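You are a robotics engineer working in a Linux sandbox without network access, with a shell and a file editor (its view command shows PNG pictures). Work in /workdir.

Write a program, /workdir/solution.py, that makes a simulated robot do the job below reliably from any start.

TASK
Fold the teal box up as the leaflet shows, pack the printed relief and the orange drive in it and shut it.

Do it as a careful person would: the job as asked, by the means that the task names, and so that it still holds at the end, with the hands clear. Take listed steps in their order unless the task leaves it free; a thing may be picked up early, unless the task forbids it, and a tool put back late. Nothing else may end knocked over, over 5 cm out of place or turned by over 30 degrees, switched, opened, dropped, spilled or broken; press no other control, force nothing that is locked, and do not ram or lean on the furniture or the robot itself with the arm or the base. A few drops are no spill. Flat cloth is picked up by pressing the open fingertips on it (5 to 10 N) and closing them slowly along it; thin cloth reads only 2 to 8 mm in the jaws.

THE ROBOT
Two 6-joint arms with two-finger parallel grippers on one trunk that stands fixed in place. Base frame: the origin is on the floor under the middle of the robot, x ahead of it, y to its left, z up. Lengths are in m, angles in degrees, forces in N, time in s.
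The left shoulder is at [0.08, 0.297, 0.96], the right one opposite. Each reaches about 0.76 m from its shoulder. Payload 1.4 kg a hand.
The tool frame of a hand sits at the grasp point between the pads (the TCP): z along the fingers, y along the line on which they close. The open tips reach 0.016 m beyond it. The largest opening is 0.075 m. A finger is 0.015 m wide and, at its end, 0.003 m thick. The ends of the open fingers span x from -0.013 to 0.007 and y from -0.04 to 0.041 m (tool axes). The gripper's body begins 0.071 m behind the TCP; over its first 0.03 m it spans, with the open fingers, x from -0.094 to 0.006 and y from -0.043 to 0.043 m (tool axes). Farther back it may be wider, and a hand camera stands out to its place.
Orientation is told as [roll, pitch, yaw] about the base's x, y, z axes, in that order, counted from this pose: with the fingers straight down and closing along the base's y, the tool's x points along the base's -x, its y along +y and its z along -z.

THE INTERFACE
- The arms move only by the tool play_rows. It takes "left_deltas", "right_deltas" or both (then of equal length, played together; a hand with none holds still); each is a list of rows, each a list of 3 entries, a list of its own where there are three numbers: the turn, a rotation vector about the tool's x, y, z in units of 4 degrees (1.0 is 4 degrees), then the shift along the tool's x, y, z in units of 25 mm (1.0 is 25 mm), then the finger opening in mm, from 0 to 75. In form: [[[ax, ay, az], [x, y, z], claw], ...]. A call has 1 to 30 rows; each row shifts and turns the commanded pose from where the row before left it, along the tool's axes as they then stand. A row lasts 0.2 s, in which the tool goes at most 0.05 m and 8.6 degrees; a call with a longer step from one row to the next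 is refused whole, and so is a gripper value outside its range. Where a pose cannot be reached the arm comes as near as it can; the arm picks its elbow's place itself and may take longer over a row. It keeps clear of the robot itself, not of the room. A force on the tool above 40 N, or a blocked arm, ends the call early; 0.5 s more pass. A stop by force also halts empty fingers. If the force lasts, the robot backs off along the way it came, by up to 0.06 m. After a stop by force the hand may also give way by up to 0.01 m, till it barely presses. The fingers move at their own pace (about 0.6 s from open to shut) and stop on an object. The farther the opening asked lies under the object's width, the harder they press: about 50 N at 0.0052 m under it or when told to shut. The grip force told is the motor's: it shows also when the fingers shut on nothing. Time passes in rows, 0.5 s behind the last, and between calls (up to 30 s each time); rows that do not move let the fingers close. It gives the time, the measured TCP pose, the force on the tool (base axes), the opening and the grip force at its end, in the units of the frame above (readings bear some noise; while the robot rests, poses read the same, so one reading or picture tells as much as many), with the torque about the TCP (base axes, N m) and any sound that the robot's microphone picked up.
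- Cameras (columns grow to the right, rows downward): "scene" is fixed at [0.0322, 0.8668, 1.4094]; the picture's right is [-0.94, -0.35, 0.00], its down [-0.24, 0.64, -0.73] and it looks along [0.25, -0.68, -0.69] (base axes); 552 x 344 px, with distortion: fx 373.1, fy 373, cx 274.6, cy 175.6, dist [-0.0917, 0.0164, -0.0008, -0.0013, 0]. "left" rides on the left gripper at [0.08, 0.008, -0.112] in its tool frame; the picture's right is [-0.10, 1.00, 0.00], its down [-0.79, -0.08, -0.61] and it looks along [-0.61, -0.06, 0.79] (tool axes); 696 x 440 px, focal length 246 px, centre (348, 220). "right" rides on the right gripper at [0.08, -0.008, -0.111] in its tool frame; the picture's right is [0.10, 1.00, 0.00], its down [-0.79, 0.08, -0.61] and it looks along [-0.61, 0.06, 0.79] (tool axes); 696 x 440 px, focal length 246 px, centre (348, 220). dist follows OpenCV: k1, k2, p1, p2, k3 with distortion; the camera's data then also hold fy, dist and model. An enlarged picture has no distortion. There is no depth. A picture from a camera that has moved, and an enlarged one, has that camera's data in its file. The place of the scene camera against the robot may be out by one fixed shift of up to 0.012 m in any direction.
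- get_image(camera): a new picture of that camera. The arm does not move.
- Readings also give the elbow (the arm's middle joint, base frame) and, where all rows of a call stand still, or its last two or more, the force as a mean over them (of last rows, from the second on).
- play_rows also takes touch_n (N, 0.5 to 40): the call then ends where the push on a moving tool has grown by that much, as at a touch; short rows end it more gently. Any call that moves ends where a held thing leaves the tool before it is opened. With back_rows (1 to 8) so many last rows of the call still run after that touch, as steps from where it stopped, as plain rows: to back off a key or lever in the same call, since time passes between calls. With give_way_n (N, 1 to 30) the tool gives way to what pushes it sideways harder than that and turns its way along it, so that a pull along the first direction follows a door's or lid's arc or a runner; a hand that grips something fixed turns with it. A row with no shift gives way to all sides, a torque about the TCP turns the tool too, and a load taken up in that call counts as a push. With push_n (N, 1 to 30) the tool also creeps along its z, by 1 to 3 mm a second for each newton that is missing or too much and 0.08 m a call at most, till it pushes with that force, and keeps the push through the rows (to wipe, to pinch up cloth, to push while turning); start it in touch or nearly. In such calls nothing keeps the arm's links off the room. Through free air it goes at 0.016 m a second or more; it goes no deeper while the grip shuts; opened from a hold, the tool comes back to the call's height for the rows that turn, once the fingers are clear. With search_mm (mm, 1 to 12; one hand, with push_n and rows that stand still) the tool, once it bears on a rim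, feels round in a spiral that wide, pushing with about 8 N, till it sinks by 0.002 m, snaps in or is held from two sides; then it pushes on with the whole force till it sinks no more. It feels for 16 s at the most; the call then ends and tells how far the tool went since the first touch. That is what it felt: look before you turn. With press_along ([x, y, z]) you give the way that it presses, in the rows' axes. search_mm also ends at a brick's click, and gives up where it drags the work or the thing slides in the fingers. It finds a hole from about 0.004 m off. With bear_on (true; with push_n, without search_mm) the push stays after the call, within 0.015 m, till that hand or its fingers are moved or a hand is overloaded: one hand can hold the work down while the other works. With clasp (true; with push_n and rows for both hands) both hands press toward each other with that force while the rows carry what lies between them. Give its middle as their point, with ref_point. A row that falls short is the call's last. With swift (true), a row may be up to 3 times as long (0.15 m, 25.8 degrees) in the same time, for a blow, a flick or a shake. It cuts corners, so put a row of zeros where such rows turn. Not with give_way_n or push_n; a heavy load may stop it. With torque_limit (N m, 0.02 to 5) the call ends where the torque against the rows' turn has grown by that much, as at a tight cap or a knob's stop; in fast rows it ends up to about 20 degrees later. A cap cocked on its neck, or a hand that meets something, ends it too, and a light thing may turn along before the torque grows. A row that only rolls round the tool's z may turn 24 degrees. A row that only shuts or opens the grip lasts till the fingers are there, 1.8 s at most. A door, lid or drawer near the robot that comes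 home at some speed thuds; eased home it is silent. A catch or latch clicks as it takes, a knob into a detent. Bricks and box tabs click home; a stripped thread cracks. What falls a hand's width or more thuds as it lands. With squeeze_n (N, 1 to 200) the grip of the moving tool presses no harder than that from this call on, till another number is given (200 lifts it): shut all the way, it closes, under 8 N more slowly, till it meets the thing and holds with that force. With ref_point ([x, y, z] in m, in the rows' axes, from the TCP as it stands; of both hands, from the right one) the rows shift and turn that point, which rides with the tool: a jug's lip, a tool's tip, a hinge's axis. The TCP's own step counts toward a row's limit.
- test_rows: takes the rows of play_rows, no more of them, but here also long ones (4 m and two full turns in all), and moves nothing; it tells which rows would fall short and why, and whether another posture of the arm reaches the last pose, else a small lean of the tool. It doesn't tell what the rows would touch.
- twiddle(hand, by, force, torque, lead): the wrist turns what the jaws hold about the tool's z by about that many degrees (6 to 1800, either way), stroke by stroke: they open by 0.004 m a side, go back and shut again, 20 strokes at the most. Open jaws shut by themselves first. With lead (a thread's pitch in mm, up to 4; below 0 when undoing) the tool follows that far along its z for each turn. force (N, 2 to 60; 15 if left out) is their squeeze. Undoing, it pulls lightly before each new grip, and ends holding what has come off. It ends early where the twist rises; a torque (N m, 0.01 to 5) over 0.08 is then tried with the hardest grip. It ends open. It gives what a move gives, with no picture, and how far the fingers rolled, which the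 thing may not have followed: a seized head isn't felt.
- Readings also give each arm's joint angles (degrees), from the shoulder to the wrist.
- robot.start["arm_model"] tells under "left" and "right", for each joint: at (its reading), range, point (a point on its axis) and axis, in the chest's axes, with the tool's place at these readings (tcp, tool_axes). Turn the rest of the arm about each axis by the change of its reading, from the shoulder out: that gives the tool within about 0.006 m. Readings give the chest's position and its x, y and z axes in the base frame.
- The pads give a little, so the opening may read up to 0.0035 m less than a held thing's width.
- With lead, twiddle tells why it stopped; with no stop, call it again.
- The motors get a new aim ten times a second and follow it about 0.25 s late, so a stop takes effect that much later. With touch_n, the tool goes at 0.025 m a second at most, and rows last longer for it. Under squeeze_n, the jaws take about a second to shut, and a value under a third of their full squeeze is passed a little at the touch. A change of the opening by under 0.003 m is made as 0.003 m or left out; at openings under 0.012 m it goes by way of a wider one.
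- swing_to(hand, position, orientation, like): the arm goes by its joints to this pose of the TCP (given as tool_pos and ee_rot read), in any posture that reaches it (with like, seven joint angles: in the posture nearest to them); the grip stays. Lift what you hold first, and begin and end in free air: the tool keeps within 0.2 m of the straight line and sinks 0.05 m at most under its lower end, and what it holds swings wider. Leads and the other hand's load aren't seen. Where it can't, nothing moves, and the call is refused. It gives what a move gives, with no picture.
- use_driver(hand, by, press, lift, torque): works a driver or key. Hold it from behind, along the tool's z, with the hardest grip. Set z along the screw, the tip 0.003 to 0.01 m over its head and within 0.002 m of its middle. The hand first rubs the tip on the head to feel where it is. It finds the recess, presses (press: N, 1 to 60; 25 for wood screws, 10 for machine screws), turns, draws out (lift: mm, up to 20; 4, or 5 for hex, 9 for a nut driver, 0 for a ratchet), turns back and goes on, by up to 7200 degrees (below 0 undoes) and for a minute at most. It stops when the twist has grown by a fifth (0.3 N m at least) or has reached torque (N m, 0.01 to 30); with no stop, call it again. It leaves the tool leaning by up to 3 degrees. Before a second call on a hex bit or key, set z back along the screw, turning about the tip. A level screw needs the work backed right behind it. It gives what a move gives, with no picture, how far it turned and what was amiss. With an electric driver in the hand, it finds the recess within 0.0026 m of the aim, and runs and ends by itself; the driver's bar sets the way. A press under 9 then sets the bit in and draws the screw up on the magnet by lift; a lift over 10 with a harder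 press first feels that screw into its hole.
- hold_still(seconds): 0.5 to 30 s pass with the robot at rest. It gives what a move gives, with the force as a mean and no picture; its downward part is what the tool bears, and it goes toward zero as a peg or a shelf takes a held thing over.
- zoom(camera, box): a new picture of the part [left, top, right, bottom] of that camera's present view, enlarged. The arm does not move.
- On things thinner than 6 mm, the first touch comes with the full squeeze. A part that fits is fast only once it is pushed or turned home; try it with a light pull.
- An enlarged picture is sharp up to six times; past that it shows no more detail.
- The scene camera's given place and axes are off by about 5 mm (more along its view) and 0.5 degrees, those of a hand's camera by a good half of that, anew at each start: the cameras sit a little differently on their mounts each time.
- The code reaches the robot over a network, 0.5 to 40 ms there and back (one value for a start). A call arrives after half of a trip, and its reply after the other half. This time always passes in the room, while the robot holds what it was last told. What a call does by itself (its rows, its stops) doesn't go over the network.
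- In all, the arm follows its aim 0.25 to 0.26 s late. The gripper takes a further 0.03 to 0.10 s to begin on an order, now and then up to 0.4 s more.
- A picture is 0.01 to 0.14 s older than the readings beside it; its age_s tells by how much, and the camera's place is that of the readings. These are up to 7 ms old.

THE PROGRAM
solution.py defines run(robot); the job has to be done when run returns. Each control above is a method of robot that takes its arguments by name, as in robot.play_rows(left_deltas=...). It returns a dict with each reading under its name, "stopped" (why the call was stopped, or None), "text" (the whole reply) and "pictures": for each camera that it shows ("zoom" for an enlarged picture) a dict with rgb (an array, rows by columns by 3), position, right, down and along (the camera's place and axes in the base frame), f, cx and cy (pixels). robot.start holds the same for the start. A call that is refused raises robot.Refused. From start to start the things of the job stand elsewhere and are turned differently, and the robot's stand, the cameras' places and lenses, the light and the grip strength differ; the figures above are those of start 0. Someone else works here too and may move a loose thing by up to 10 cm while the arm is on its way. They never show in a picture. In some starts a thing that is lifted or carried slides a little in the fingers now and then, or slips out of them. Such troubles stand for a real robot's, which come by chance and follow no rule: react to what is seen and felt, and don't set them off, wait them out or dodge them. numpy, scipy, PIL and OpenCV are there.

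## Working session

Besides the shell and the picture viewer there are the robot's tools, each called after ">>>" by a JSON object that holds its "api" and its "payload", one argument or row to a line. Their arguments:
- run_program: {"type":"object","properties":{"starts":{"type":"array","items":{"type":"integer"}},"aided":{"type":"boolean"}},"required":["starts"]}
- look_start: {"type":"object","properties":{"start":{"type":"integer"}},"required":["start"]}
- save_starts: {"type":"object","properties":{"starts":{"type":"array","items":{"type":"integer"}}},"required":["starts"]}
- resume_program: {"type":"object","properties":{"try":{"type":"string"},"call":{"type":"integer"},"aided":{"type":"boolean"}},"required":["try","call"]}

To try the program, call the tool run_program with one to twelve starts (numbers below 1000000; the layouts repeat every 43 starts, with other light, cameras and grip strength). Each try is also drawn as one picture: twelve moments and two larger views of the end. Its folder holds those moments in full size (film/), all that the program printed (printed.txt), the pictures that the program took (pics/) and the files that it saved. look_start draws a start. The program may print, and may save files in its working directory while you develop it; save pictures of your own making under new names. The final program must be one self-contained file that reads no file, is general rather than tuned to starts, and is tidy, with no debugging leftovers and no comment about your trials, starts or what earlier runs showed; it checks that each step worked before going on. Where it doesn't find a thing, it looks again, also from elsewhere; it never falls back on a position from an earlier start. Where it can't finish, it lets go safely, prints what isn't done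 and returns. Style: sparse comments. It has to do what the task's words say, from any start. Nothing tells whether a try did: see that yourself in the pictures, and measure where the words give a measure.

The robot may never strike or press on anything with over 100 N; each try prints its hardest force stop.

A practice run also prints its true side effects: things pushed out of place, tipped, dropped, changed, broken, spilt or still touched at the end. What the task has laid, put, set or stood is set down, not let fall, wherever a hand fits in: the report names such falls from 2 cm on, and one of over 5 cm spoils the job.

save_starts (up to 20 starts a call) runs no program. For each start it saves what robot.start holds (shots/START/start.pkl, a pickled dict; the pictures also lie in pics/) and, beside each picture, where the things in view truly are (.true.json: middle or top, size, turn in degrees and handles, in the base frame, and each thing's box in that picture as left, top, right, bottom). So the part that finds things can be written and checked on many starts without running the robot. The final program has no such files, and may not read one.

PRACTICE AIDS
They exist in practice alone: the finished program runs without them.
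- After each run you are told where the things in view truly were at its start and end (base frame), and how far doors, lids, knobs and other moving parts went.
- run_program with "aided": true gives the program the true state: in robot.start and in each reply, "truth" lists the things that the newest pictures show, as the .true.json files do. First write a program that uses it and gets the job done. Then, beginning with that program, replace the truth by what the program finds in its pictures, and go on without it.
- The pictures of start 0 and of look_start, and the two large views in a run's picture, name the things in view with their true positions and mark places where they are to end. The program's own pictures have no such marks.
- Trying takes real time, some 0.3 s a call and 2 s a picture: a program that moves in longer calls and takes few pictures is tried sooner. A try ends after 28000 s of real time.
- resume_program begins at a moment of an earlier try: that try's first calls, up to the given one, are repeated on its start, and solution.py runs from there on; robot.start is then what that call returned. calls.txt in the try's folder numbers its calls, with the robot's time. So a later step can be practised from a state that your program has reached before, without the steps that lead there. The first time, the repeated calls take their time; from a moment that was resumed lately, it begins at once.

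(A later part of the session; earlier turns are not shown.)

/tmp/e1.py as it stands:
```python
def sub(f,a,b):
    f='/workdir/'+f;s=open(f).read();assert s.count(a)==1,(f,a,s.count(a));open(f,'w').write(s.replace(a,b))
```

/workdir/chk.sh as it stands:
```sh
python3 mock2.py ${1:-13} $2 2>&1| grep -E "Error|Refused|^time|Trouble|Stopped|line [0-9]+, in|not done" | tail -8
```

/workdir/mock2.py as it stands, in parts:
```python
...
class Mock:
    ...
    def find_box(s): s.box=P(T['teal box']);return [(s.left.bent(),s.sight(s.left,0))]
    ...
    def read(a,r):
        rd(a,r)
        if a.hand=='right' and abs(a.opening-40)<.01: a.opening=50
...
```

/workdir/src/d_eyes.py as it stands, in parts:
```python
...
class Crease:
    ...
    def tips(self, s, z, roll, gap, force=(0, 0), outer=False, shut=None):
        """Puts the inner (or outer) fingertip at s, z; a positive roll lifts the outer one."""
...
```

```bash
cd /workdir; cat src/c_arm.py src/g_fold.py
```

```text
from b_world import *


class Stopped(Trouble):
    pass


def aim(T, gap=None, force=(0, 0, 0), off=0):
    """A waypoint for the fingertips' middle, with a force to exert `off` along the closing line."""
    force = np.asarray(force, float)
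    return T, gap, np.r_[force, np.cross(off * T[:3, 1], force)]


def moved(M, point):
    T, gap, wrench = point if isinstance(point, tuple) else aim(point)
    return M @ T, gap, (wrench.reshape(2, 3) @ M[:3, :3].T).ravel()


class Arm:
    """Kinematics of one soft arm. Forces are exerted by commanding the joints' spring deflection."""
    JOINTS = [0, 1, 3, 4, 5, 6]
    STIFF = np.radians([80e3, 80e3, 80e3, 10e3, 10e3, 10e3])
    SAG = np.array([0, 65, 80, 280, 350, 0]) * 1e-6
    PLAY = np.array([0.14, 0.02, 0.02, 0.04, 0.07, 0.08])
    LAG = np.array([0.13, 0.35, 0.3, 0.22, 0.2, 0.22])
    MASS = np.array([1.3, 0.9, 0.45, 0.35, 0.7])
    STRETCH = 103
    TIP = pose([0, 0, 16])
    FINGER = np.array([(0, -6, 3), (27, -31, 6.5), (47, -49, 16), (60, -90, 27), (75, -90, 27)])

    def __init__(self, start, hand):
        model = start['arm_model'][hand]
        chest = pose(1000 * np.array(start['chest position']), np.array(start['chest axes']).T)
        self.hand, self.side = hand, 1 if hand == 'left' else -1
        self.zero, self.limits = np.array(model['at'])[self.JOINTS], np.array(model['range'], float)[self.JOINTS].T
        self.pivots = apply(chest, 1000 * np.array(model['point'])[self.JOINTS])
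        self.axes = np.array([unit(chest[:3, :3] @ model['axis'][j]) for j in self.JOINTS])
        tool = Rotation.from_matrix(chest[:3, :3] @ np.array(model['tool_axes']).T).as_matrix()
        self.home = pose(apply(chest, 1000 * np.array(model['tcp'])), tool)
        self.error, self.base, self.fix = np.zeros(12), np.eye(4), np.eye(4)
        self.q, self.way, self.caution = self.zero.copy(), np.zeros(6), 0
        self.read(start)
        self.mount = inv(self.chain(self.q)[0]) @ Picture(start['pictures'][hand]).T
        self.gap = min(self.opening, 75)
        self.adopt()

    def chain(self, q):
        R, t, pivots, axes = np.eye(3), np.zeros(3), [], []
        for p, axis, angle in zip(self.pivots, self.axes, q - self.zero):
            pivots.append(R @ p + t)
            axes.append(R @ axis)
            turn = rot(axis, angle)
            t, R = t + R @ (p - turn @ p), R @ turn
        return pose(t, R) @ self.home, np.array(pivots), np.array(axes)

    def inverse(self, T, q, bounds=(-180, 180), weight=3.5):
        """weight: how many mm of miss a degree of miss counts for."""
        for _ in range(50):
            F, P, A = self.chain(q)
            miss = np.r_[T[:3, 3] - F[:3, 3], weight * rotvec(T[:3, :3] @ F[:3, :3].T)]
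            if norm(miss) < 0.01:
                break
            J = np.vstack([np.radians(np.cross(A, F[:3, 3] - P)).T, weight * A.T])
            for _ in range(2):
                d = np.linalg.solve(J.T @ J + 0.003 * np.eye(6), J.T @ miss)
                J[:, (q <= bounds[0]) & (d < 0) | (q >= bounds[1]) & (d > 0)] = 0
            last, q = q, np.clip(q + d * min(1, 23 / (np.abs(d).max() + 1e-9)), *bounds)
            if np.abs(q - last).max() < 1e-3:
                break
        return q, norm(miss)

    def read(self, reply):
        T = pose(1000 * np.array(reply[self.hand + '_tool_pos']), rpy(*reply[self.hand + '_ee_rot']))
        q = self.inverse(T, np.array(reply[self.hand + '_joint angles'])[self.JOINTS])[0]
        self.way, self.q = np.clip(self.way + (q - self.q) / 0.2, -1, 1), q
        self.force = np.array(reply[self.hand + '_wrist_force'])
        self.opening, self.grip = 1000 * reply[self.hand + '_finger_gap'], reply[self.hand + '_grip_force']

    def adopt(self):
        """Takes the measured posture as the commanded one."""
        self.sent, self.meant = self.q.copy(), self.q.copy()
        self.wrench, self.trim, self.stretch = np.zeros(6), np.zeros(6), self.STRETCH
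        self.goal = self.tip(self.meant)

    def weight(self, q):
        T, P, A = self.chain(q)
        centres = np.vstack([(P[1:5] + P[2:6]) / 2, P[5] + 40 * T[:3, 2]])
        moment = np.cumsum((centres * self.MASS[:, None])[::-1], 0)[::-1]
        lever = moment - np.cumsum(self.MASS[::-1])[::-1, None] * P[1:]
        return np.r_[0, (np.cross(lever, -9.81 * Z) * A[1:]).sum(1)]

    def bent(self):
        """The present posture with the links' give and the joints' play."""
        d = self.sent - self.q
        load = self.STIFF * np.sign(d) * np.maximum(np.abs(d) - self.LAG, 0)
        return self.q + self.SAG * (self.weight(self.q) - load) - self.PLAY * self.way

    def tip(self, q=None):
        q = self.bent() if q is None else q + self.SAG * self.weight(q)
        return self.fix @ self.base @ self.chain(q + self.error[:6])[0] @ self.TIP

    def eye(self, q=None, error=None):
        q, error = self.bent() if q is None else q, self.error if error is None else error
        return self.base @ self.chain(q + error[:6])[0] @ self.mount @ shift(error[6:])

    def shape(self, gap):
        """Corners of the hand's convex parts, from the fingertips' middle."""
        rings = [[corners((x, 6), (s * gap / 2, s * (gap / 2 + thick)), (-h,)) for h, x, thick in self.FINGER] for s in (1, -1)]
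        return [np.vstack(pair) for r in rings for pair in zip(r, r[1:])] + [corners((-94, 0), (-47, 47), (-125, -78))]

    def clearance(self, T, gap, P):
        """How far the hand and its camera stay from these points."""
        Q = apply(inv(T), P)
        x, y, h = Q[:, 0], np.abs(Q[:, 1]) - gap / 2, -Q[:, 2]
        back, thick = [np.interp(h, self.FINGER[:, 0], self.FINGER[:, k]) for k in (1, 2)]
        fingers = np.max([-h, 0.75 * (back - x), x - 6, -y, y - thick], 0)
        return min(fingers.min(), norm(Q - [80, 0, -128], axis=1).min() - 26)

    def joints(self, T, near, weight=3.5):
        offset = self.error[:6] + self.SAG * self.weight(near)
        bounds = self.limits + offset + [[1, 1, 16, 1, 1, 1], [-1] * 6]
        q, miss = self.inverse(inv(self.fix @ self.base) @ T @ inv(self.TIP), near + offset, bounds, weight)
        return q - self.error[:6] - self.SAG * self.weight(q), miss

    def bearing(self, p):
        return atan2(*(p - self.pivots[0])[1::-1])

    def bias(self, q, wrench):
        F, P, A = self.chain(q)
        J = np.cross(A, (F @ self.TIP)[:3, 3] - P)
        bias = (J @ wrench[:3] + A @ wrench[3:]) * (1 / self.STIFF + self.SAG)
        return bias * min(1, self.stretch / (norm(np.radians(bias) @ J) + 1e-9))

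    def leeway(self, q):
        """How far the camera and the wrist stay from the robot's shelf, the arm's foot and the trunk."""
        F, P, _ = self.chain(q)
        x, y, z = apply(F, self.mount[:3, 3])
        shelf, foot = np.hypot(max(x - 162, 0), max(z - 852, 0)), np.hypot(x - 70, y - self.pivots[0, 1])
        return min(shelf - 25, foot - 98, P[3:, 0].min() - 229) - self.caution

    def posture(self, T, wrench=np.zeros(6)):
        """Joint angles for a pose, and their margin to the limits and the trunk (below zero if out of reach)."""
        turn = self.zero[0] + self.axes[0, 2] * (self.bearing(T[:3, 3]) - self.bearing(self.home[:3, 3]))
        for roll in (0, -85, 85):
            q, miss = self.joints(T, np.array([turn, 55, 80, 35, 90, roll]))
            if miss < 0.1:
                sent = q + self.bias(q, wrench)
                return q, min(*(sent - self.limits[0]), *(self.limits[1] - sent), q[2] - 28, self.leeway(q), self.leeway(sent))
        return q, -miss

    def margin(self, *points):
        return min(self.posture(*(p[::2] if isinstance(p, tuple) else (p,)))[1] for p in points)

    def command(self, T, gap, wrench):
        """Joint command for a waypoint, with a lead against the joints' friction. At a limit, the tilt yields."""
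        q, miss = self.joints(T, self.meant)
        if miss > 0.1:
            q, miss = self.joints(T, self.meant, 0.4)
        if miss > 8:
            raise Stopped('the %s hand cannot reach there' % self.hand)
        if np.abs(q - self.meant).max() > 1e-3:
            self.trim = (self.LAG + self.PLAY) * np.tanh((q - self.meant) / 0.15)
        self.meant, self.goal, self.gap, self.wrench = q, T, gap, wrench
        sent, bias = q + self.trim, self.bias(q, wrench)
        share = next((k for k in (1, 0.9, 0.8, 0.7, 0.6) if self.leeway(sent + k * bias) > min(self.leeway(sent) - 1, 0)), 0.5)
        return np.r_[np.clip(sent + share * bias, *self.limits), gap]

    def step(self, q0, q1):
        return unshift(inv(self.chain(q0[:6])[0]) @ self.chain(q1[:6])[0])

    def miss(self):
        return (self.tip() - self.goal)[:3, 3]


class Mover:
    """Plays waypoints on the robot and keeps the arms' state."""

    def __init__(self, robot):
        self.robot = robot
        self.left, self.right = self.arms = Arm(robot.start, 'left'), Arm(robot.start, 'right')
        self.clicks, self.held, self.setbacks = 0, None, 0

    def other(self, arm):
        return self.right if arm is self.left else self.left

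    def call(self, name, **arguments):
        try:
            reply = getattr(self.robot, name)(**arguments)
        except self.robot.Refused as refusal:
            raise Stopped('a call was refused: %s' % refusal)
        if 'left_tool_pos' in reply:
            for arm in self.arms:
                arm.read(reply)
        self.clicks += str(reply.get('heard')).count('click')
        return reply

    def hold(self, seconds):
        self.call('hold_still', seconds=seconds)

    def send(self, arm, plan, **options):
        """Plays joint commands, cut into rows that keep within the limits of a row."""
        way = [np.r_[arm.sent, plan[0][6]]]
        for command in plan:
            s = arm.step(way[-1], command)
            way += list(np.linspace(way[-1], command, int(max(norm(s[:3]) / 46, norm(s[3:]) / 8)) + 2)[1:])
        steps = [(arm.step(a, b), float(np.clip(b[6], 0, 75))) for a, b in zip(way, way[1:31])]
        rows = [[(s[3:] / 4).tolist(), (s[:3] / 25).tolist(), gap] for s, gap in steps]
        reply = self.call('play_rows', **{arm.hand + '_deltas': rows}, **options)
        arm.sent, rest = way[len(rows)][:6], way[len(rows) + 1:]
        stop = reply.get('stopped') or ('out of reach' if 'out of reach' in reply.get('text', '') else '')
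        row = re.search(r'row (\d+).*left the tool', stop)
        if row and not self.held:
            # Card that slips out from between the pads ends the call too, and takes the other hand's push away.
            other, rest = self.other(arm), way[min(int(row[1]) + 1, len(way) - 1):]
            push, arm.sent, other.sent = np.linspace(other.q, other.sent, 4)[1:], arm.q.copy(), other.q.copy()
            if other.wrench.any():
                self.send(other, [np.r_[q, other.gap] for q in push])
        elif stop:
            if stop == 'out of reach':
                arm.caution = min(arm.caution + 4, 12)
            for halted in self.arms if reply.get('stopped') else [arm]:
                halted.adopt()
            raise Stopped('a move was cut short: %s' % stop)
        if rest:
            self.send(arm, rest, **options)

    def go(self, arm, *way, pace=35, **options):
        """Moves along straight lines through the waypoints, at most `pace` mm a row."""
        plan = []
        for point in way:
            T, gap, wrench = point if isinstance(point, tuple) else aim(point)
            T0, gap0, wrench0 = arm.goal, arm.gap, arm.wrench
            gap = gap0 if gap is None else gap
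            d = unshift(inv(T0) @ T)
            n = int(max(norm(d[:3]) / pace, norm(d[3:]) / 7, norm((wrench - wrench0)[:3]) / 5) - 1e-6) + 1
            for t in np.arange(1, n + 1) / n:
                plan.append(arm.command(mix(T0, T, t), gap0 + t * (gap - gap0), wrench0 + t * (wrench - wrench0)))
        self.send(arm, plan, **options)

    def route(self, arm, T):
        """Poses on the way to T by the joints, never lower than the lower end."""
        q0, q1 = arm.meant, arm.posture(T)[0]
        fine = [arm.tip(q) for q in np.linspace(q0, q1, int(np.abs(q1 - q0).max() / 1.5) + 2)]
        floor, way = min(fine[0][2, 3], T[2, 3]), [fine[0]]
        for P, after in zip(fine[1:], fine[2:]):
            d = unshift(inv(way[-1]) @ after)
            if norm(d[:3]) > 38 or norm(d[3:]) > 6.9:
                way.append(raised(P, max(floor - P[2, 3], 0)))
        return way[1:] + [T]

    def travel(self, arm, point, gap=None):
        T, gap = point[:2] if isinstance(point, tuple) else (point, gap)
        self.go(arm, *[aim(P, gap) for P in self.route(arm, T)], pace=44)
        self.resync(arm)

    def resync(self, arm):
        """In free air: mends the record of the command where a stop has changed it."""
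        if np.abs(arm.q + arm.LAG * arm.way - arm.sent).max() > 1.3:
            goal, gap = arm.goal, arm.gap
            arm.adopt()
            arm.sent = arm.q + arm.LAG * arm.way
            self.go(arm, aim(goal, gap))

    def settle(self, arm, within=1.5):
        """In free air: trims the command until the tips are where they should be."""
        self.resync(arm)
        for _ in range(2):
            if norm(arm.miss()) > within:
                arm.trim = np.clip(arm.trim + 0.8 * (arm.meant - arm.q + arm.PLAY * arm.way), -1.1, 1.1)
                self.send(arm, [np.r_[np.clip(arm.meant + arm.trim, *arm.limits), arm.gap]])
from f_stage import *


class Folder(Stager):
    """The hand moves that bend the card."""

    def pin(self, arm, u, v, press, lean=35, roll=0, brace=0, height=3):
        """Holds the card down with the shut fingertips."""
        options = [self.facing(arm, apply(self.box, [u, v, height]), lean + k, 0, -roll * arm.side) for k in (0, -5, 5, -10, 10, -15, 15, -20)]
        T = next((T for T in options if arm.margin(aim(T, 0, -press * Z), raised(T, 90)) > 4), options[0])
        self.travel(arm, raised(T, 90), 0)
        self.go(arm, raised(T, 10))
        self.settle(arm, 3)
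        self.go(arm, raised(T, -3), aim(T, 0, -press * Z), aim(T, 0, -press * Z - brace * self.box[:3, 1]), pace=4)

    def land(self, c, d, roll, height, gap=75):
        self.go(c.arm, c.tips(-d, height, roll, gap))
        self.settle(c.arm)
        self.go(c.arm, c.tips(-d, 7, roll, gap), pace=9)

    def let_go(self, c, d, roll):
        gap = c.arm.opening
        way = ((roll, 10, 20, 12), (roll, 20, 35, 10), (roll - 4, 65, 70, 8), (roll / 2, 75, 75, 6))
        self.go(c.arm, *[c.tips(-d, 3, r, min(gap + wide, 75), (0, -force), shut=min(gap + wider, 75)) for r, wide, wider, force in way],
                c.tips(-d, 4, 7, 75, (0, -2)), c.tips(-d, 12, 0, 75))

    def catch(self, c, length, attempt, jointed, d=17, press=23):
        """Lifts a flat flap by friction on its edge, with the outer tip just down on the table."""
        arm, origin, gap = c.arm, c.origin, length + d
        squeeze, drop = ((16, 2.2), (13, 2.7), (17, 1.8), (12, 2.2), (14, 3.1))[attempt % 5]
        if self.ground.support(apply(self.box, [origin + length * c.way])) < -15:
            drop += 2
        # The arm's springs pull less toward the robot than away from it.
        far = self.box[0, :3] @ c.way > 0.5
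        force = (-9 if far else -5, -press)
        tilt = -atan2(drop, gap + 6)
        self.land(c, d, tilt, 14, gap + 6)
        arm.stretch = 136
        self.go(arm, *[c.tips(-d, 3, tilt, gap + 6, (0, -k)) for k in (0, 5, press)], pace=2)
        inner, outer = c.where()
        c.origin = origin + (inner + [d, -3]) @ [c.way, Z]
        tilt = -atan2(2 * drop - (inner - outer)[1], gap + 3)
        self.go(arm, c.tips(-d, 3, tilt, gap + 6, force), *[c.tips(-d, 3, tilt, gap, force, shut=length)] * 4, squeeze_n=squeeze)
        self.note(c, 'sq')
        c.origin = origin + (c.where()[0] + [d, -3]) @ [c.way, Z]
        rolls = range(0, 13, 3) if jointed else range(0, 21, 2) if far else range(0, 25, 3)
        self.go(arm, *[c.tips(-d, 3, roll, arm.opening, force, shut=length) for roll in rolls])
        if jointed:
            # Squeezed hard, a flap with a second crease in it would buckle there.
            self.note(c, 'half')
            self.go(arm, *[c.tips(-d, 3, roll, arm.opening, (-1, -press), shut=length) for roll in (12, 12, 15, 18, 21, 24, 27)], squeeze_n=8)
        self.note(c, 'roll')
        self.let_go(c, d, 20 if far else 24)
        c.origin, arm.stretch = origin, arm.STRETCH

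    def pinch(self, c, d, length, angle, end, seconds, top=28, press=22):
        """Bends a flap further: one tip bears on the box, d from the crease, the other pad gets under the edge, the hand rolls."""
        arm, origin = c.arm, c.origin
        gap = d + length * cos(angle) + 1.5 * sin(angle)

        def bear(roll, gap, shut=None, force=press):
            return c.tips(-d, 3, roll, gap, (0, -force), shut=shut)

        self.land(c, d, -1, length * sin(angle) + 12)
        self.go(arm, bear(-1, 75, force=0), bear(-1, 75, force=5), bear(-1, 75), *[bear(-1, gap, gap - 8)] * (4 if gap > 62 else 7), pace=2, squeeze_n=5)
        self.note(c, 'sq')
        c.origin = origin + (c.where()[0] + [d, -3]) @ [c.way, Z]
        lever = d + np.clip(arm.opening - gap, -6, 6)
        height = length * sin(angle) - 1.5 - 1.5 * cos(angle) + arm.opening * sin(1)
        way = []
        for roll in (*np.linspace(2, top, 9), top):
            rise = min(lever * sin(roll) + height + 1.5 * cos(roll), 0.9 * length)
            gap = lever * cos(roll) + np.sqrt(length ** 2 - rise ** 2) + 1.5 * sin(angle) - 1 - 2.5 * roll / top
            way.append(bear(roll, min(gap, arm.opening), gap))
        self.go(arm, *way, squeeze_n=14)
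        self.note(c, 'roll')
        if rise > 0.82 * length and end > top + 90:
            last = (lever * sin(end) + 1.5) / sin(end - top) - 2
            self.go(arm, *[bear(top, g) for g in np.linspace(gap, min(last, gap), 7)], squeeze_n=20)
            self.note(c, 'over')
        self.hold(seconds if rise > 0.82 * length else 2)
        self.let_go(c, d, top)
        c.origin = origin

    def overfold(self, c, length, angle, end, seconds, crush, pull):
        """Closes the jaws over a standing flap, to lay it in past the upright."""
        edge = length * cos(angle) + 1.5
        d = min(68 - edge, c.room)

        def bear(roll, gap, share=1.0):
            return c.tips(-d, 3, roll, gap, -share * np.array([pull, 18 + min(pull, 3)]))

        def sweep():
            for a in np.linspace(93, end, int((end - 93) / 7) + 2):
                s, z = 0.72 * length * ray(a) + 1.5 * ray(a - 90) + [d, -1.5]
                roll = min(a - 88, 28, atan2(z, s))
                yield roll, (d * sin(a) + 1.5 + 1.5 * cos(a)) / sin(a - roll)

        self.land(c, d, 0, length + 10)
        self.go(c.arm, bear(0, 75, 0), bear(0, 75), pace=2, squeeze_n=30)
        self.go(c.arm, *[bear(0, gap) for gap in np.arange(d + edge, d + 3, -5)], *[bear(*k) for k in sweep()])
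        self.note(c, 'overfold')
        slip = np.clip(c.where()[0, 0] + d, 0, 9) * (end < 150)
        d -= slip
        path = list(sweep())
        if slip > 3:
            self.go(c.arm, *[bear(*path[-1])] * 3)
            self.note(c, 'more')
        if crush and angle > 68 and d > 46:
            self.crush(c, crush, seconds)
        else:
            self.hold(seconds)
        self.go(c.arm, *[bear(roll, gap + 6, 0.55) for roll, gap in path[:2:-2]], bear(8, 70, 0.45), c.tips(-d, 8, 0, 75))

    def crush(self, c, press, seconds):
        """Leans on the laid-in flap with the outer tip alone."""
        gap, reach = c.arm.opening, c.where()[1] - [0, 1.5]
        way = [c.tips(*([0, 1.5] + norm(reach) * ray(atan2(*reach[::-1]) + k)), roll, gap - k / 3, (-0.21 * press, -press), outer=True)
               for k, roll in ((4, 26), (9, 22), (15, 16), (20, 10))]
        self.go(c.arm, *way)
        self.note(c, 'crush')
        self.hold(seconds)
        self.note(c, 'held')
        self.go(c.arm, *way[2::-1])

    def crease(self, name):
        """The crease of a flap that one hand can raise, and the flap's length."""
        if name == 'top':
            return Crease(self, self.left, [-12, -129.5], [0, -1], -1, room=36), 47.1
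        s = -1 if name[-1] == '-' else 1
        at, way, flip, length = {'side': ([81.5 * s, 30], [s, 0], s, 41.8), 'wing': ([77.1 * s, 221], [s, 0], -s, 33.5),
                                 'flap': ([0, 292.5], [0, 1], 1, 32)}[name[:4]]
        return Crease(self, self.left, at, way, flip), length

    def flap_need(self, name):
        c, length = self.crease(name)
        way = [c.tips(length - 69, 3, -3, 75, (0, -22)), c.tips(-44, 3, 28, 50, (0, -22))]
        beyond = c.origin + (length + 14) * c.way + np.outer([-15, 15], np.cross(Z, c.way))
        return self.need(c.arm, way, beyond, c.origin - 17 * c.way)

    def raise_flap(self, name, wanted, enough, end, seconds, crush=0):
        """Bends a flap again and again until it stays up."""
        (c, length), folds, place = self.crease(name), 0, self.box[:2, 3]
        # A flat flap can look slightly raised; if it is untouched, or a pinch has not helped, it counts as flat.
        doubtful = self.angle(name) < 5

        def view(angle):
            # An edge tells little while it moves along the line of sight, or while the flap is seen edge on.
            slanted = name == 'top' or name == 'side+' and angle < 5.5 or name[:4] == 'wing' and angle > 54
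            return c.tips(-60, 75, 20, 75) if slanted else c.tips(-35, 75, 0, 75)

        self.lift(c.arm, 70)
        self.travel(c.arm, view(self.angle(name)))
        for attempt in range(27):
            self.look(c.arm, (name, 0, 110))
            angle = self.angle(name)
            if angle >= (enough if folds else wanted) or folds == 4 or attempt == 26:
                break
            if self.ground.support(apply(self.box, [c.origin - 17 * c.way])) < 11:
                raise Trouble('the box is too near the edge')
            if norm(self.box[:2, 3] - place) > 25 and not self.suits(self.flap_need(name)):
                raise Trouble('the box has slid away')
            if angle < (2.5 if attempt > 3 and attempt % 3 == 1 else 5.5) or angle < 13 and doubtful:
                self.catch(c, length, attempt, name == 'top')
                doubtful = False
            elif angle < (63 if name == 'top' else 54):
                doubtful = True
                self.pinch(c, min(69 - length * cos(angle), 0.78 * c.room), length, max(angle, 5.5), min(end, 135), seconds)
            else:
                flat_down = end > 150
                self.overfold(c, length, angle, min(end + 4 * folds * flat_down, 170), min(seconds * (1 + folds), 25), crush, (3 + folds) * flat_down)
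                folds += 1
            self.go(c.arm, raised(c.arm.goal, 50), view(angle))
        if angle < enough - 4:
            raise Trouble('the %s does not stay up' % name.strip('+-'))

    def at_ear(self, arm, su, sv, a, lean=0, tilt=0, back=0, r=36):
        """The shut fingers behind an ear. The tip starts low and ahead of the finger; a push higher up would bend the side."""
        side, v, early = self.angle('side+' if su > 0 else 'side-'), sv * Y, max(cos(a), 0)
        up, inward = su * cos(side) * X + sin(side) * Z, cos(side) * Z - su * sin(side) * X
        hinge = np.array([81.5 * su, 83.2 * sv, 1.5]) + (14 - 7 * early) * up
        p = apply(self.box, hinge + r * (cos(a) * v + sin(a) * inward) + (6 + back) * (sin(a) * v - cos(a) * inward))
        T = self.facing(arm, p, lean, -np.clip(wrap(sv * 90 + flat(self.box)[2] - arm.bearing(p)), -112, 112))
        return pose(p, rot(self.box[:3, 1], -tilt * early) @ T[:3, :3])

    def before_ear(self, arm, su, sv, angle, lean=0):
        slant = su * (inv(self.box) @ self.at_ear(arm, su, sv, 0, lean))[0, 0]
        return self.at_ear(arm, su, sv, angle, lean, 0, 18 + 34 * cos(angle) * max(slant, 0))

    def ear_need(self):
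        return self.need(self.right, [self.before_ear(self.right, -1, -1, 0)])

    def push_ear(self, arm, su, sv, angle, end, seconds):
        """Sweeps an ear inward."""
        def margin(lean):
            return min(arm.margin(*[self.at_ear(arm, su, sv, a, lean) for a in (angle, 90, end)]), 5)

        lean = max((0, 8, 16, 24, 32, 40), key=margin)
        tilt = next((k for k in (12, 8, 4) if su < 0 and arm.margin(self.at_ear(arm, su, sv, angle, lean, k)) > 3), 0)
        start = self.before_ear(arm, su, sv, angle, lean)
        self.travel(arm, raised(start, 60), 0)
        self.go(arm, start)
        self.settle(arm, 2.5)
        self.go(arm, *[self.at_ear(arm, su, sv, a, lean, tilt) for a in np.linspace(angle, end, int((end - angle) / 10) + 2)])
        self.note(None, 'ear %d %d' % (lean, tilt))
        self.hold(seconds)
        way = [self.at_ear(arm, su, sv, a, lean) for a in np.linspace(end, 60, 6)]
        self.go(arm, *way, raised(way[-1], 85))

    def fold_ears(self, sv, wanted, end, seconds):
        arm = self.left if sv > 0 else self.right
        helper, names = self.other(arm), [('back ear' if sv > 0 else 'front ear') + k for k in '+-']
        self.lift(arm, 120)
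        self.park(arm)
        self.pin(helper, 0, -105 * sv, 12, 35, 10)
        for su, name in zip((1, -1), names):
            for attempt in range(3):
                if self.angle(name) < wanted:
                    self.push_ear(arm, su, sv, self.angle(name), min(end + 5 * attempt, 170), seconds * (1 + attempt))
                    self.look(arm, (name, 0, 120))
        self.lift(helper, 100)
        if min(map(self.angle, names)) < wanted - 8:
            raise Trouble('an ear does not stay in')
```

```bash
cd /workdir; cat src/j_job.py src/f_stage.py; cat solution.py; cat st/limit.py; cat dev.py; grep -n "find_box" mock2.py
```

```text
from i_lid import *


class Job(Closer):

    def prepare(self):
        self.ground, self.views = None, []
        first = [self.picture(arm, self.robot.start['pictures'][arm.hand]) for arm in self.arms if not self.setbacks]
        views = self.find_box(*first[:1])
        self.park(self.right)
        self.calibrate(self.left, views)
        self.park(self.left)
        self.calibrate(self.right, [])
        self.survey()

    def fold_sides(self):
        names = ['side+', 'side-', 'wing+', 'wing-']
        for k, name in enumerate(names[:2]):
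            if self.angle(name) < 78:
                self.stage(*map(self.flap_need, names[k:]), self.front_need(), within=None if self.angles else 10)
                self.park(self.right)
                self.raise_flap(name, 84, 82, 138, 8, 20)

    def tuck_ears(self):
        for ears in ((1, 88, 163, 4), (-1, 80, 152, 3)):
            self.stage(self.ear_need(), self.front_need(), self.flap_need('top'))
            self.fold_ears(*ears)

    def build_front(self):
        self.lift(self.left, 120)
        self.park(self.left)
        self.search(self.things)
        self.clear([self.box])
        self.stage(self.front_need())
        self.fold_front()

    def crease_lid(self):
        self.lift(self.right, 120)
        self.park(self.right)
        for name, *how in (('wing+', 88, 87, 161, 8), ('wing-', 88, 87, 163, 8), ('flap', 48, 48, 105, 2)):
            if self.angle(name) < how[0]:
                self.stage(self.flap_need(name), self.flap_need('wing-'), self.pack_need(), *self.lid_needs())
                self.raise_flap(name, *how)

    def slots(self):
        return [self.box @ pose([u, 4, 3], rot(Z, 90)) for u in (33, -33)]

    def pack_need(self):
        return self.need(self.right, [raised(self.grip(self.slots()[0], 35), h) for h in (0, 65)])

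    def packed(self, thing):
        u, v, _ = np.abs(apply(inv(self.box), apply(thing.pose, thing.corners)) - [0, 5, 0]).max(0)
        return thing.boxed() and max(u, v) < 73

    def inspect(self):
        """Looks into the box from above."""
        arm = self.left
        self.lift(arm, 130)
        self.travel(arm, self.facing(arm, apply(self.box, [0, 25, 150]), -8), 75)
        self.look(arm)
        pic, inside = self.picture(arm), norm(Ground.GRID - self.box[:3, 3], axis=2) < 75
        for thing in self.things:
            found = thing.find(pic, arm.eye(), inside, 3)
            self.note(None, thing, found)
            if found:
                thing.pose = found[2]
            elif thing.boxed():
                thing.pose = None
        self.park(arm)
        self.search([thing for thing in self.things if thing.pose is None])

    def pack(self):
        self.stage(self.pack_need(), *self.lid_needs())
        self.inspect()
        for _ in range(12):
            loose = [thing for thing in self.things if not self.packed(thing)]
            if not loose:
                return
            thing = min(loose, key=lambda thing: (not thing.boxed(), thing.pose[0, 3]))
            if not thing.boxed():
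                self.locate(thing)
            free = [Q for Q in self.slots() if thing.distance(Q, self.others(thing)) > 3]
            if thing.boxed():
                free.sort(key=lambda Q: norm((Q - thing.pose)[:3, 3]))
                if not self.carry(thing, free[:1], (30, 25, 35), 12):
                    self.pull(thing, free)
            elif not self.carry(thing, free, (30, 35, 25, 40), 58):
                self.shift_aside(thing, [self.box])
                continue
            self.lift(self.right, 120)
            self.park(self.right)
            self.inspect()
        raise Trouble('the things are not in the box')

    def recover(self):
        """Sets down what is held, and draws both hands back."""
        for arm in self.arms[::-1]:
            try:
                arm.goal = arm.tip(arm.meant)
                if arm is self.right and self.held and arm.opening > 45:
                    self.bring(*self.held, 62)
                    self.put(self.held[0])
                self.held = None
                away = max(arm.goal @ pose(-55 * Z), raised(arm.goal, 55), key=lambda T: min(arm.margin(T), 2))
                self.go(arm, *[aim(arm.goal, min(arm.opening + 8, 75))] * 2, away, pace=12)
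                self.lift(arm, 150)
                self.park(arm)
            except Trouble as trouble:
                print('While drawing back:', trouble)

    def resume(self):
        """Finds the box again after a mishap."""
        if self.ground and 'back' not in self.angles:
            try:
                self.overlook(120)
            except Trouble:
                self.find_box()
                self.overlook(25)

    def work(self):
        steps = [(self.prepare, 'find the box and the things'), (self.fold_sides, 'raise the sides'),
                 (self.tuck_ears, 'fold the ears in'), (self.build_front, 'roll the front wall over'),
                 (self.crease_lid, 'raise the wings and the flap'), (self.pack, 'pack the relief and the drive'),
                 (self.shut, 'shut the lid')]
        for k, (step, _) in enumerate(steps):
            for self.setbacks in range(8):
                try:
                    if self.setbacks:
                        self.resume()
                    step()
                    break
                except Trouble as trouble:
                    print('Trouble:', trouble)
                    self.recover()
            else:
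                print('Not done:', '; '.join(words for _, words in steps[k:]))
                return
        for arm in self.arms:
            self.lift(arm, 130)
            self.park(arm)
        print('The box is folded, packed and shut.')


def run(robot):
    Job(robot).work()
from e_things import *


class Stager(Handler):
    """Slides the box to where a step can be done. A need: a hand, its key poses, where it lands and where it presses."""

    def need(self, arm, way, spots=((0, 0, 0),), pressed=(0, 0, 0)):
        return arm, [moved(inv(self.box), point) for point in way], spots, [pressed]

    def slacks(self, B, needs):
        x, y, yaw = flat(B)
        yield min(32 - abs(y - 140), 3 * (12 - abs(yaw)))
        yield min(self.ground.room(self.card(B)) - 4, self.ground.support(apply(B, corners((-60,), (-87, 130), (0,)))))
        for _, _, spots, pressed in needs:
            yield min(self.ground.room(apply(B, spots)), self.ground.support(apply(B, pressed)) - 16)
        for arm, way, _, _ in needs:
            for point in way:
                yield arm.margin(moved(B, point))

    def best_place(self, needs):
        best = (-np.inf, None)
        places = corners(range(330, 450, 10), (140, 122, 158), (0, 4, -4, 8, -8))
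        for B in (planar(*p) for p in sorted(places, key=lambda p: norm((p - [381, 140, 0]) * [1, 2.5, 9]))):
            least = np.inf
            for slack in self.slacks(B, needs):
                least = min(least, slack)
                if least <= best[0] + 1:
                    break
            else:
                best = (least, B)
            if best[0] >= 12:
                break
        return best

    def suits(self, need):
        return min(self.slacks(self.box, [need])) > 0

    def stage(self, *needs, within=None):
        """Meets the first need, and if it can the later ones too."""
        if not within and self.suits(needs[0]):
            return
        for count in sorted({len(needs), min(len(needs), 2), 1}, reverse=True):
            slack, goal = self.best_place(needs[:count])
            if slack > 6:
                break
        for _ in range(8):
            if abs(wrap(flat(goal)[2] - flat(self.box)[2])) > 60:
                self.drag(goal)
        for attempt in range(8):
            off = flat(goal) - flat(self.box)
            near = np.abs([off[0], off[1] / 2, 3 * wrap(off[2])]).max() < (within or 20) + 2 * attempt
            if near and min(self.slacks(self.box, needs[:count])) > min(slack - 5, 0) - attempt / 2:
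                return
            self.drag(goal)
        raise Trouble('the box does not slide into place')

    def holds(self):
        """Ways to take the box along: a pose of the left hand, and how hard it presses (not at all where it grips a side)."""
        sides = [(s, self.angle('side+' if s > 0 else 'side-')) for s in sorted((1, -1), key=lambda s: s * self.box[0, 0])]
        for (s, angle), lean, flip in itertools.product(sides, (0, 15, 30), (-1, 1)):
            if angle > 70:
                c = Crease(self, self.left, [81.5 * s, 20], [s, 0], flip, lean)
                yield c.tips(*(26 * ray(angle) - 1.5 * ray(angle - 90)), angle - 90, 3)[0], 0
            elif angle < 3:
                # Where the panels' corners meet, the table resists a twist least.
                yield self.box @ pose([77 * s, 108.5, 3], rpy(0, -lean, 90 + 90 * flip)), 19
        for lean, v in itertools.product((0, 12, 24, 36, 48), (0, 180, 240)):
            yield self.facing(self.left, apply(self.box, [0, v, 3]), lean), 11

    def drag(self, goal):
        """Slides the box toward the goal. Pressing fingertips slip a little in a turn, so they turn farther."""
        arm, hub = self.left, np.array([0, 108.0, 3])
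        turn = wrap(flat(goal)[2] - flat(self.box)[2])
        start, end = apply(self.box, hub), apply(goal, hub)
        if abs(turn) > 60:
            turn, end = self.turnabout(start, end, turn)
        steps = np.linspace(0, 1, int(max(norm(end - start) / 12, abs(turn) / 5)) + 2)
        boxes = [planar(*(start + t * (end - start))[:2], flat(self.box)[2] + t * turn) @ pose(-hub[1] * Y) for t in steps]
        self.clear(boxes[::len(boxes) // 10 + 1] + [boxes[-1], goal])
        self.lift(self.right, 120)
        self.park(self.right)
        for T, press in self.holds():
            path = [B @ inv(self.box) @ T for B in boxes]
            path = [pose(P[:3, 3], rot(Z, 0.3 * t * turn * (press > 0)) @ P[:3, :3]) for t, P in zip(steps, path)]
            if press and self.ground.support(np.array(path)[:, :3, 3]) < 15:
                continue
            if arm.margin(*[aim(P, 0, -press * Z) for P in path[::len(path) // 6 + 1] + path[-1:]], raised(T, 75)) > 6:
                self.lift(arm, 90)
                if press:
                    self.slide(arm, path, 75, press)
                else:
                    self.tow(arm, path)
                self.box = boxes[-1]
                self.overlook(120 if abs(turn) > 10 else 25)
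                return
        raise Trouble('the box is out of reach')

    def tow(self, arm, path):
        T, G = path[0], path[-1]
        self.travel(arm, raised(T, 75), 30)
        self.go(arm, raised(T, 26))
        self.settle(arm)
        self.go(arm, T, *[aim(T, 0)] * 4, *path, pace=13, squeeze_n=20)
        self.settle(arm)
        self.go(arm, *[aim(G, 30)] * 3, raised(G, 30), raised(G, 90))

    def turnabout(self, start, end, turn):
        """A box that lies the wrong way round first goes where it has room, then its lid swings past the far side."""
        hubs = corners(range(460, 290, -10), (end[1], end[1] - 20, end[1] + 20), (TABLE + 3,))
        hub = max(hubs, key=lambda p: min(self.ground.room(p[None]) - 240, 3 * (self.ground.support(p[None]) - 70), 10)
                  - abs(p[0] - max(end[0], self.ground.edge + 130)) / 20)
        return 0 if norm(hub - start) > 40 and abs(turn) > 140 else min(turn % 360 - 40, 55), hub
import sys; sys.path.insert(0,'/workdir')
from dev import *
def run(robot):
    b=find(robot,[((111,22),616)])
    b.raise_flap('wing+', 88, 87, 161, 8)
    b.stage(b.flap_need('wing-'),b.pack_need(),*b.lid_needs())
    b.raise_flap('wing-', 88, 87, 163, 8)
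import sys; sys.path.insert(0,'/workdir')
from dev import *
class Quit(Exception): pass
old=Dev.recover;count=[];call=Dev.call
def quit(s):
    count.append(1)
    if len(count)>4: raise Quit()
    old(s)
def timed(s,*a,**k):
    if s.clock>1900: raise Quit()
    return call(s,*a,**k)
def run(robot):
    Dev.recover=quit;Dev.call=timed
    try: Dev(robot).work()
    except Quit: both('QUIT')
import sys,glob,pickle,json,time
sys.path.insert(0,'/workdir/src')
import importlib,os
top=importlib.import_module(sorted(os.path.basename(f)[:-3] for f in glob.glob('/workdir/src/?_*.py'))[-1])
globals().update({k:v for k,v in vars(top).items() if not k.startswith('__')})
np.set_printoptions(linewidth=200,suppress=True,precision=1)
import builtins
_print=builtins.print
def print(*a,**k):
    if '/runs/' in os.getcwd():
        with open('log.txt','a') as f: _print(*a,**k,file=f)
    else: _print(*a,**k)
def both(*a,**k):
    if '/runs/' in os.getcwd(): print(*a,**k)
    _print(*[str(x)[:90] for x in a],**k)
top.print=both
NM={'front wall':'front','wall top':'top','inner wall':'inner','back wall':'back','lid':'lid','lid flap':'flap','left side':'side-','right side':'side+','left front ear':'front ear-','right front ear':'front ear+','left back ear':'back ear-','right back ear':'back ear+','left lid wing':'wing-','right lid wing':'wing+'}
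SH={k:(''.join(w[0] for w in k.rstrip('+-').split())+k[-1] if k[-1] in'+-' else k[:3]) for k in NM.values()}
Base=Job
class Dev(Base):
    n=0
    def __init__(s,robot):
        s.truth={};s.tr={};s.absorb(robot.start);s.mock=type(robot).__name__=='Mock';s.clock=0;super().__init__(robot)
    def absorb(s,r):
        for t in r.get('truth',[]):
            k=t['name'].replace('teal box ','');s.truth[k]=t
            if k in NM: s.tr[NM[k]]=t['now']
    def call(s,name,**k):
        r=super().call(name,**k);s.absorb(r);s.n+=1;s.clock=r.get('clock',s.clock)
        if r.get('stopped') or 'out of reach' in r.get('text',''): print(s.n,'STOP',(r.get('stopped') or r['text'][r['text'].find('out of reach')-11:])[:200])
        if r.get('heard'): print(s.n,'SOUND',r['heard'])
        s.save()
        return r
    def trueB(s): t=s.truth['teal box'];return np.array([t['centre'][0]*1000,t['centre'][1]*1000,t['yaw']])
    def ang(s,*names): return ' '.join('%s=%.0f'%(SH[k],s.tr[k]) for k in (names or s.tr) if k in s.tr and abs(s.tr[k])>.5)
    def look(s,arm,*scans,**k):
        if s.mock: s.n+=1;return s.robot.look(s,arm,scans)
        f=super().look(arm,*scans,**k)
        names=[x for sc in scans for x in([sc[0]] if isinstance(sc,tuple) else sc[0])]
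        names+=[k for k in s.tr if k not in names and abs(s.tr[k]-s.angle(k))>5]
        print(s.n,'look',arm.hand[0],f['count'],'%.2f'%f['share'],flat(s.box),flat(s.box)-s.trueB() if s.truth else '',' '.join('%s=%.0f/%.0f'%(SH[k],s.angle(k),s.tr.get(k,-1)) for k in names))
        s.save()
        return f
    def st(s,c,tag,*names):
        a=c.arm;w=c.where()
        print(s.n,tag,'in',w[0],'out',w[1],'F',a.force,'gap %.1f %.0f'%(a.opening,a.grip),s.ang(*names))
    def note(s,c,tag,*names):
        if isinstance(tag,Thing):
            f=names[0];t=s.truth.get('printed relief' if tag.name=='relief' else 'orange drive')
            d=flat(f[2])-[t['centre'][0]*1000,t['centre'][1]*1000,t['yaw']] if f and t else np.zeros(3);d[2]=wrap(d[2],180)
            print(s.n,'spy',tag.name,f and '%.2f %.2f %s %s'%(f[0],f[1],flat(f[2]),d))
        elif c: s.st(c,tag,*s.changed())
        else: print(s.n,tag,s.ang(*s.changed()))
    def changed(s):
        last=s.__dict__.setdefault('last',{});ch=[k for k in s.tr if abs(s.tr[k]-last.get(k,0))>1.5];last.update({k:s.tr[k] for k in ch});return ch or ['none']
    def save(s):
        keep=s.__dict__.pop("changed",None)
        try: s.save0()
        finally:
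            if keep: s.changed=keep
    def save0(s):
        if not s.mock: pickle.dump({k:(v if k!='views' else []) for k,v in s.__dict__.items() if k not in('robot','ground')},open('state%d.pkl'%s.n,'wb'))
        if not s.mock and getattr(s,'ground',None) and not os.path.exists('ground.pkl'): pickle.dump(s.ground,open('ground.pkl','wb'))
    def sight(s,arm,yaws,pic=None):
        if s.mock and pic is None: return dict(T=inv(s.box)@arm.eye(),H=np.eye(6)*1000,count=200,share=1)
        f=super().sight(arm,yaws,pic);print(s.n,'sight',f and (f['count'],round(f['share'],2)));return f
    def shot(s,w=60,p=None):
        c=s.robot.start['pictures'].get('scene') if not hasattr(s,'cam0') else s.cam0
        pic=Picture(dict(c,rgb=np.zeros((8,8,3),'u1')));x,y=pic.project(pic.T,s.box[:3,3] if p is None else p)
        x=np.clip(x,w,552-w);y=np.clip(y,w*.62,344-w*.62)
        return s.call('zoom',camera='scene',box=[int(x-w),int(y-w*.62),int(x+w),int(y+w*.62)])
def traced(name):
    def f(s,*a,**k):
        print(s.n,'>>',name,*[x.name if isinstance(x,Thing) else x if isinstance(x,str) else flat(x) for x in a if isinstance(x,(Thing,str)) or getattr(x,'shape',0)==(4,4)],'t=%.0f'%s.clock);s.save()
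        r=getattr(Base,name)(s,*a,**k)
        if name=='survey': print('ground',s.ground.edge,s.ground.end,[next((x for x in range(400,900,5) if s.ground.room(np.array([[x,y,TABLE]]))<=0),0) for y in (-100,20,170,360)])
        return r
    setattr(Dev,name,f)
for k in 'survey fold_sides tuck_ears build_front crease_lid pack shut recover drag pull take put raise_flap raise_front roll_over seat steady raise_lid swing_lid tuck'.split(): traced(k)
def rundir(run): return glob.glob('/workdir/runs/%03d_start%d'%run if isinstance(run,tuple) else '/workdir/runs/%03d_*'%run)[0]
def back(robot,run,n):
    s=Dev.__new__(Dev);s.__dict__=pickle.load(open(rundir(run)+'/state%d.pkl'%n,'rb'));s.robot=robot;s.mock=type(robot).__name__=='Mock'
    g=rundir(run)+'/ground.pkl';s.ground=pickle.load(open(g,'rb')) if os.path.exists(g) else None
    s.cam0=pickle.load(open('/workdir/shots/%d/start.pkl'%(int(rundir(run).split('start')[1])%43),'rb'))['pictures']['scene'];s.cam0['rgb']=None
    for t,g in zip(s.things,(.76,.6)): t.__dict__.setdefault('good',g);t.__dict__.setdefault('belief',1)
    for a in s.arms: a.__dict__.setdefault('stretch',103)
    if s.mock and hasattr(robot,'sync'): robot.sync(s)
    return s
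def getpic(f):
    p=json.load(open(f+'.json'));p['rgb']=cv2.imread(f+'.png')[:,:,::-1].copy();return p
def balls(a):
    T=a.goal;g=a.gap/2;B=[]
    for sy in (1,-1):
        for h,r,xs in ((4,5,(0,)),(14,7,(-1,-11)),(28,8,(-2,-14,-26)),(44,11,(-5,-22,-40)),(62,14,(-8,-32,-56,-78))): B+=[(x,sy*(g+r*.6),-h,r) for x in xs]
    B+=[(x,y,-100,20) for x in (-12,-44,-76) for y in (-30,0,30)]+[(-44,0,z,36) for z in (-135,-170,-205)]+[(80,0,-128,22),(45,0,-140,12),(10,0,-150,12)]
    B=np.array(B,float);F,P,A=a.chain(a.meant)
    arm=[np.r_[P[3],50],np.r_[P[4],45]]+[np.r_[P[3]+(P[2]-P[3])*t,42] for t in (.25,.5,.75,1)]
    return np.vstack([np.c_[apply(T,B[:,:3]),B[:,3]],arm])
def apart(s):
    A,C=balls(s.left),balls(s.right);return (norm(A[:,None,:3]-C[:,:3],axis=2)-A[:,None,3]-C[:,3]).min()
def find(robot,cands):
    if type(robot).__name__=='Mock': return back(robot,*next((c for c in cands if c[0][1]==int(sys.argv[1])),cands[0]))
    p=np.array(robot.start['left_tool_pos'])*1000;q=np.array(robot.start['right_tool_pos'])*1000
    def d(c):
        b=back(robot,*c);return norm(b.left.chain(b.left.q)[0][:3,3]-p)+norm(b.right.chain(b.right.q)[0][:3,3]-q)
    return back(robot,*min(cands,key=d))
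45:    def find_box(s): s.box=P(T['teal box']);return [(s.left.bent(),s.sight(s.left,0))]
60:    Dev.find_box=find_box;Dev.spy=spy;Thing.find=find;Ground.__init__=ground;Dev.slide=sl;Dev.adjust=lambda s,a,v,b:b;Arm.read=read
```

```bash
cd /workdir; cat > /tmp/p.py <<'E'
exec(open('/tmp/e1.py').read())
sub('src/g_fold.py',"""        rolls = range(0, 13, 3) if jointed else range(0, 21, 2) if far else range(0, 25, 3)
        self.go(arm, *[c.tips(-d, 3, roll, arm.opening, force, shut=length) for roll in rolls])
        if jointed:
""","""        rolls = range(0, 13, 3) if jointed else range(0, 15, 2) if far else range(0, 25, 3)
        self.go(arm, *[c.tips(-d, 3, roll, arm.opening, force, shut=length) for roll in rolls])
        arm.stretch = 122
        if far:
            self.go(arm, *[c.tips(-d, 3, roll, arm.opening, force, shut=length) for roll in (16, 18, 20)])
        elif jointed:
""")
sub('mock2.py',"def find_box(s):","def find_box(s,*a):")
E
python3 /tmp/p.py; grep -n "jointed\|far " src/g_fold.py; tail -40 runs/117_start22/log.txt
```

```text
27:    def catch(self, c, length, attempt, jointed, d=17, press=23):
34:        far = self.box[0, :3] @ c.way > 0.5
35:        force = (-9 if far else -5, -press)
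46:        rolls = range(0, 13, 3) if jointed else range(0, 15, 2) if far else range(0, 25, 3)
51:        elif jointed:
56:        self.let_go(c, d, 20 if far else 24)
616 >> raise_flap wing+ t=953
620 look l 108 0.89 [432.7 136.    2.1] [11.7 -3.  -0.9] w+=2/0
626 sq in [-17.6   3.5] out [32.2  1.3] F [ 7.4 -0.8 24.4] gap 49.8 16 
627 roll in [-15.8   2.4] out [16.8 13.6] F [ 4.6  0.  15.7] gap 34.5 0 w+=3
631 look l 116 0.89 [432.8 136.5   2. ] [11.8 -2.5 -1. ] w+=4/3
637 sq in [-13.5   3.2] out [32.   0.7] F [ 6.5  0.9 23.3] gap 45.6 13 w+=5
638 STOP stopped in row 11 (left hand): the arm was blocked (hand on something outside); the commanded pose is now the measured one
```

```bash
cd /workdir; sh chk.sh 22 2>&1 | tail -5
```

```text
time 87 pics 6 cpu 1 {}
```

>>> {"api": "resume_program", "payload": {
  "try": "111_start22",
  "call": 616,
  "aided": true
}}

```text
start 22: the program ran to its end; ended at 1133 s after 110 calls; force stops 0; side effects: none; picture: runs/118_start22/film.png
truly, at the start (base frame, m): teal box middle [0.404, 0.191, 0.741], turned 1.0 degrees; printed relief middle [0.465, -0.17, 0.752], turned 74.0 degrees; teal box inside top [0.404, 0.193, 0.743], turned 1.0 degrees; orange drive middle [0.562, -0.044, 0.749], turned 153.0 degrees; teal box left side middle [0.301, 0.19, 0.741], turned to 0.0 degrees (shut 90.0, open 0.0); teal box left back ear middle [0.3, 0.297, 0.741], turned to 0.0 degrees (shut 90.0, open 0.0); teal box back wall middle [0.403, 0.299, 0.741], turned to -0.0 degrees (shut 90.0, open 0.0); teal box left front ear middle [0.303, 0.079, 0.741], turned to -0.0 degrees (shut 90.0, open 0.0); teal box front wall middle [0.406, 0.083, 0.741], turned to -0.0 degrees (shut 90.0, open 0.0);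 teal box wall top middle [0.406, 0.058, 0.741], turned to 0.0 degrees (shut 90.0, open 0.0); teal box right side middle [0.508, 0.192, 0.741], turned to 0.0 degrees (shut 90.0, open 0.0); teal box inner wall middle [0.406, 0.033, 0.741], turned to 0.0 degrees (shut 90.0, open 0.0); teal box left lid wing middle [0.308, 0.404, 0.741], turned to 0.0 degrees (shut 90.0, open 0.0); teal box right back ear middle [0.506, 0.3, 0.741], turned to 0.0 degrees (shut 90.0, open 0.0); teal box lid middle [0.402, 0.402, 0.741], turned to 0.0 degrees (shut 90.0, open 0.0); teal box right front ear middle [0.509, 0.082, 0.741], turned to -0.0 degrees (shut 90.0, open 0.0)
truly, at the end (base frame, m): teal box middle [0.42, 0.14, 0.742], turned 3.0 degrees; printed relief middle [0.465, -0.17, 0.752], turned 74.0 degrees; teal box inside top [0.42, 0.141, 0.743], turned 3.0 degrees; orange drive middle [0.367, -0.2, 0.749], turned -93.0 degrees; teal box left lid wing middle [0.331, 0.349, 0.758], turned to 94.1 degrees (shut 90.0, open 0.0); teal box lid middle [0.407, 0.351, 0.741], turned to 0.0 degrees (shut 90.0, open 0.0); teal box lid flap middle [0.401, 0.449, 0.742], turned to 0.4 degrees (shut 90.0, open 0.0); teal box right lid wing middle [0.482, 0.358, 0.758], turned to 94.8 degrees (shut 90.0, open 0.0); teal box back wall middle [0.413, 0.248, 0.742], turned to -0.0 degrees (shut 90.0, open 0.0); teal box left back ear middle [0.357, 0.221, 0.763], turned to 86.8 degrees (shut 90.0, open 0.0); teal box right back ear middle [0.472, 0.228, 0.763], turned to 86.9 degrees (shut 90.0, open 0.0); teal box left side middle [0.338, 0.135, 0.763], turned to 88.8 degrees (shut 90.0, open 0.0); teal box right side middle [0.502, 0.145, 0.763], turned to 88.8 degrees (shut 90.0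, open 0.0); teal box wall top middle [0.425, 0.056, 0.785], turned to 84.8 degrees (shut 90.0, open 0.0); teal box inner wall middle [0.425, 0.06, 0.764], turned to 94.2 degrees (shut 90.0, open 0.0)
truly, parts that move: teal box left side turns from 90 (shut) to 0 (open) degrees: 0 at the start, 0 to 88.8 on the way, 88.8 at the end; teal box left back ear turns from 90 (shut) to 0 (open) degrees: 0 at the start, 0 to 86.9 on the way, 86.8 at the end; teal box back wall turns from 90 (shut) to 0 (open) degrees: -0 at the start, -0.3 to 0.2 on the way, -0 at the end; teal box left front ear turns from 90 (shut) to 0 (open) degrees: -0 at the start, -0 to -0 on the way, -0 at the end; teal box front wall turns from 90 (shut) to 0 (open) degrees: -0 at the start, -0 to -0 on the way, -0 at the end; teal box wall top turns from 90 (shut) to 0 (open) degrees: 0 at the start, 0 to 84.8 on the way, 84.8 at the end; teal box right side turns from 90 (shut) to 0 (open) degrees: 0 at the start, 0 to 88.8 on the way, 88.8 at the end; teal box inner wall turns from 90 (shut) to 0 (open) degrees: 0 at the start, 0 to 94.2 on the way, 94.2 at the end
```

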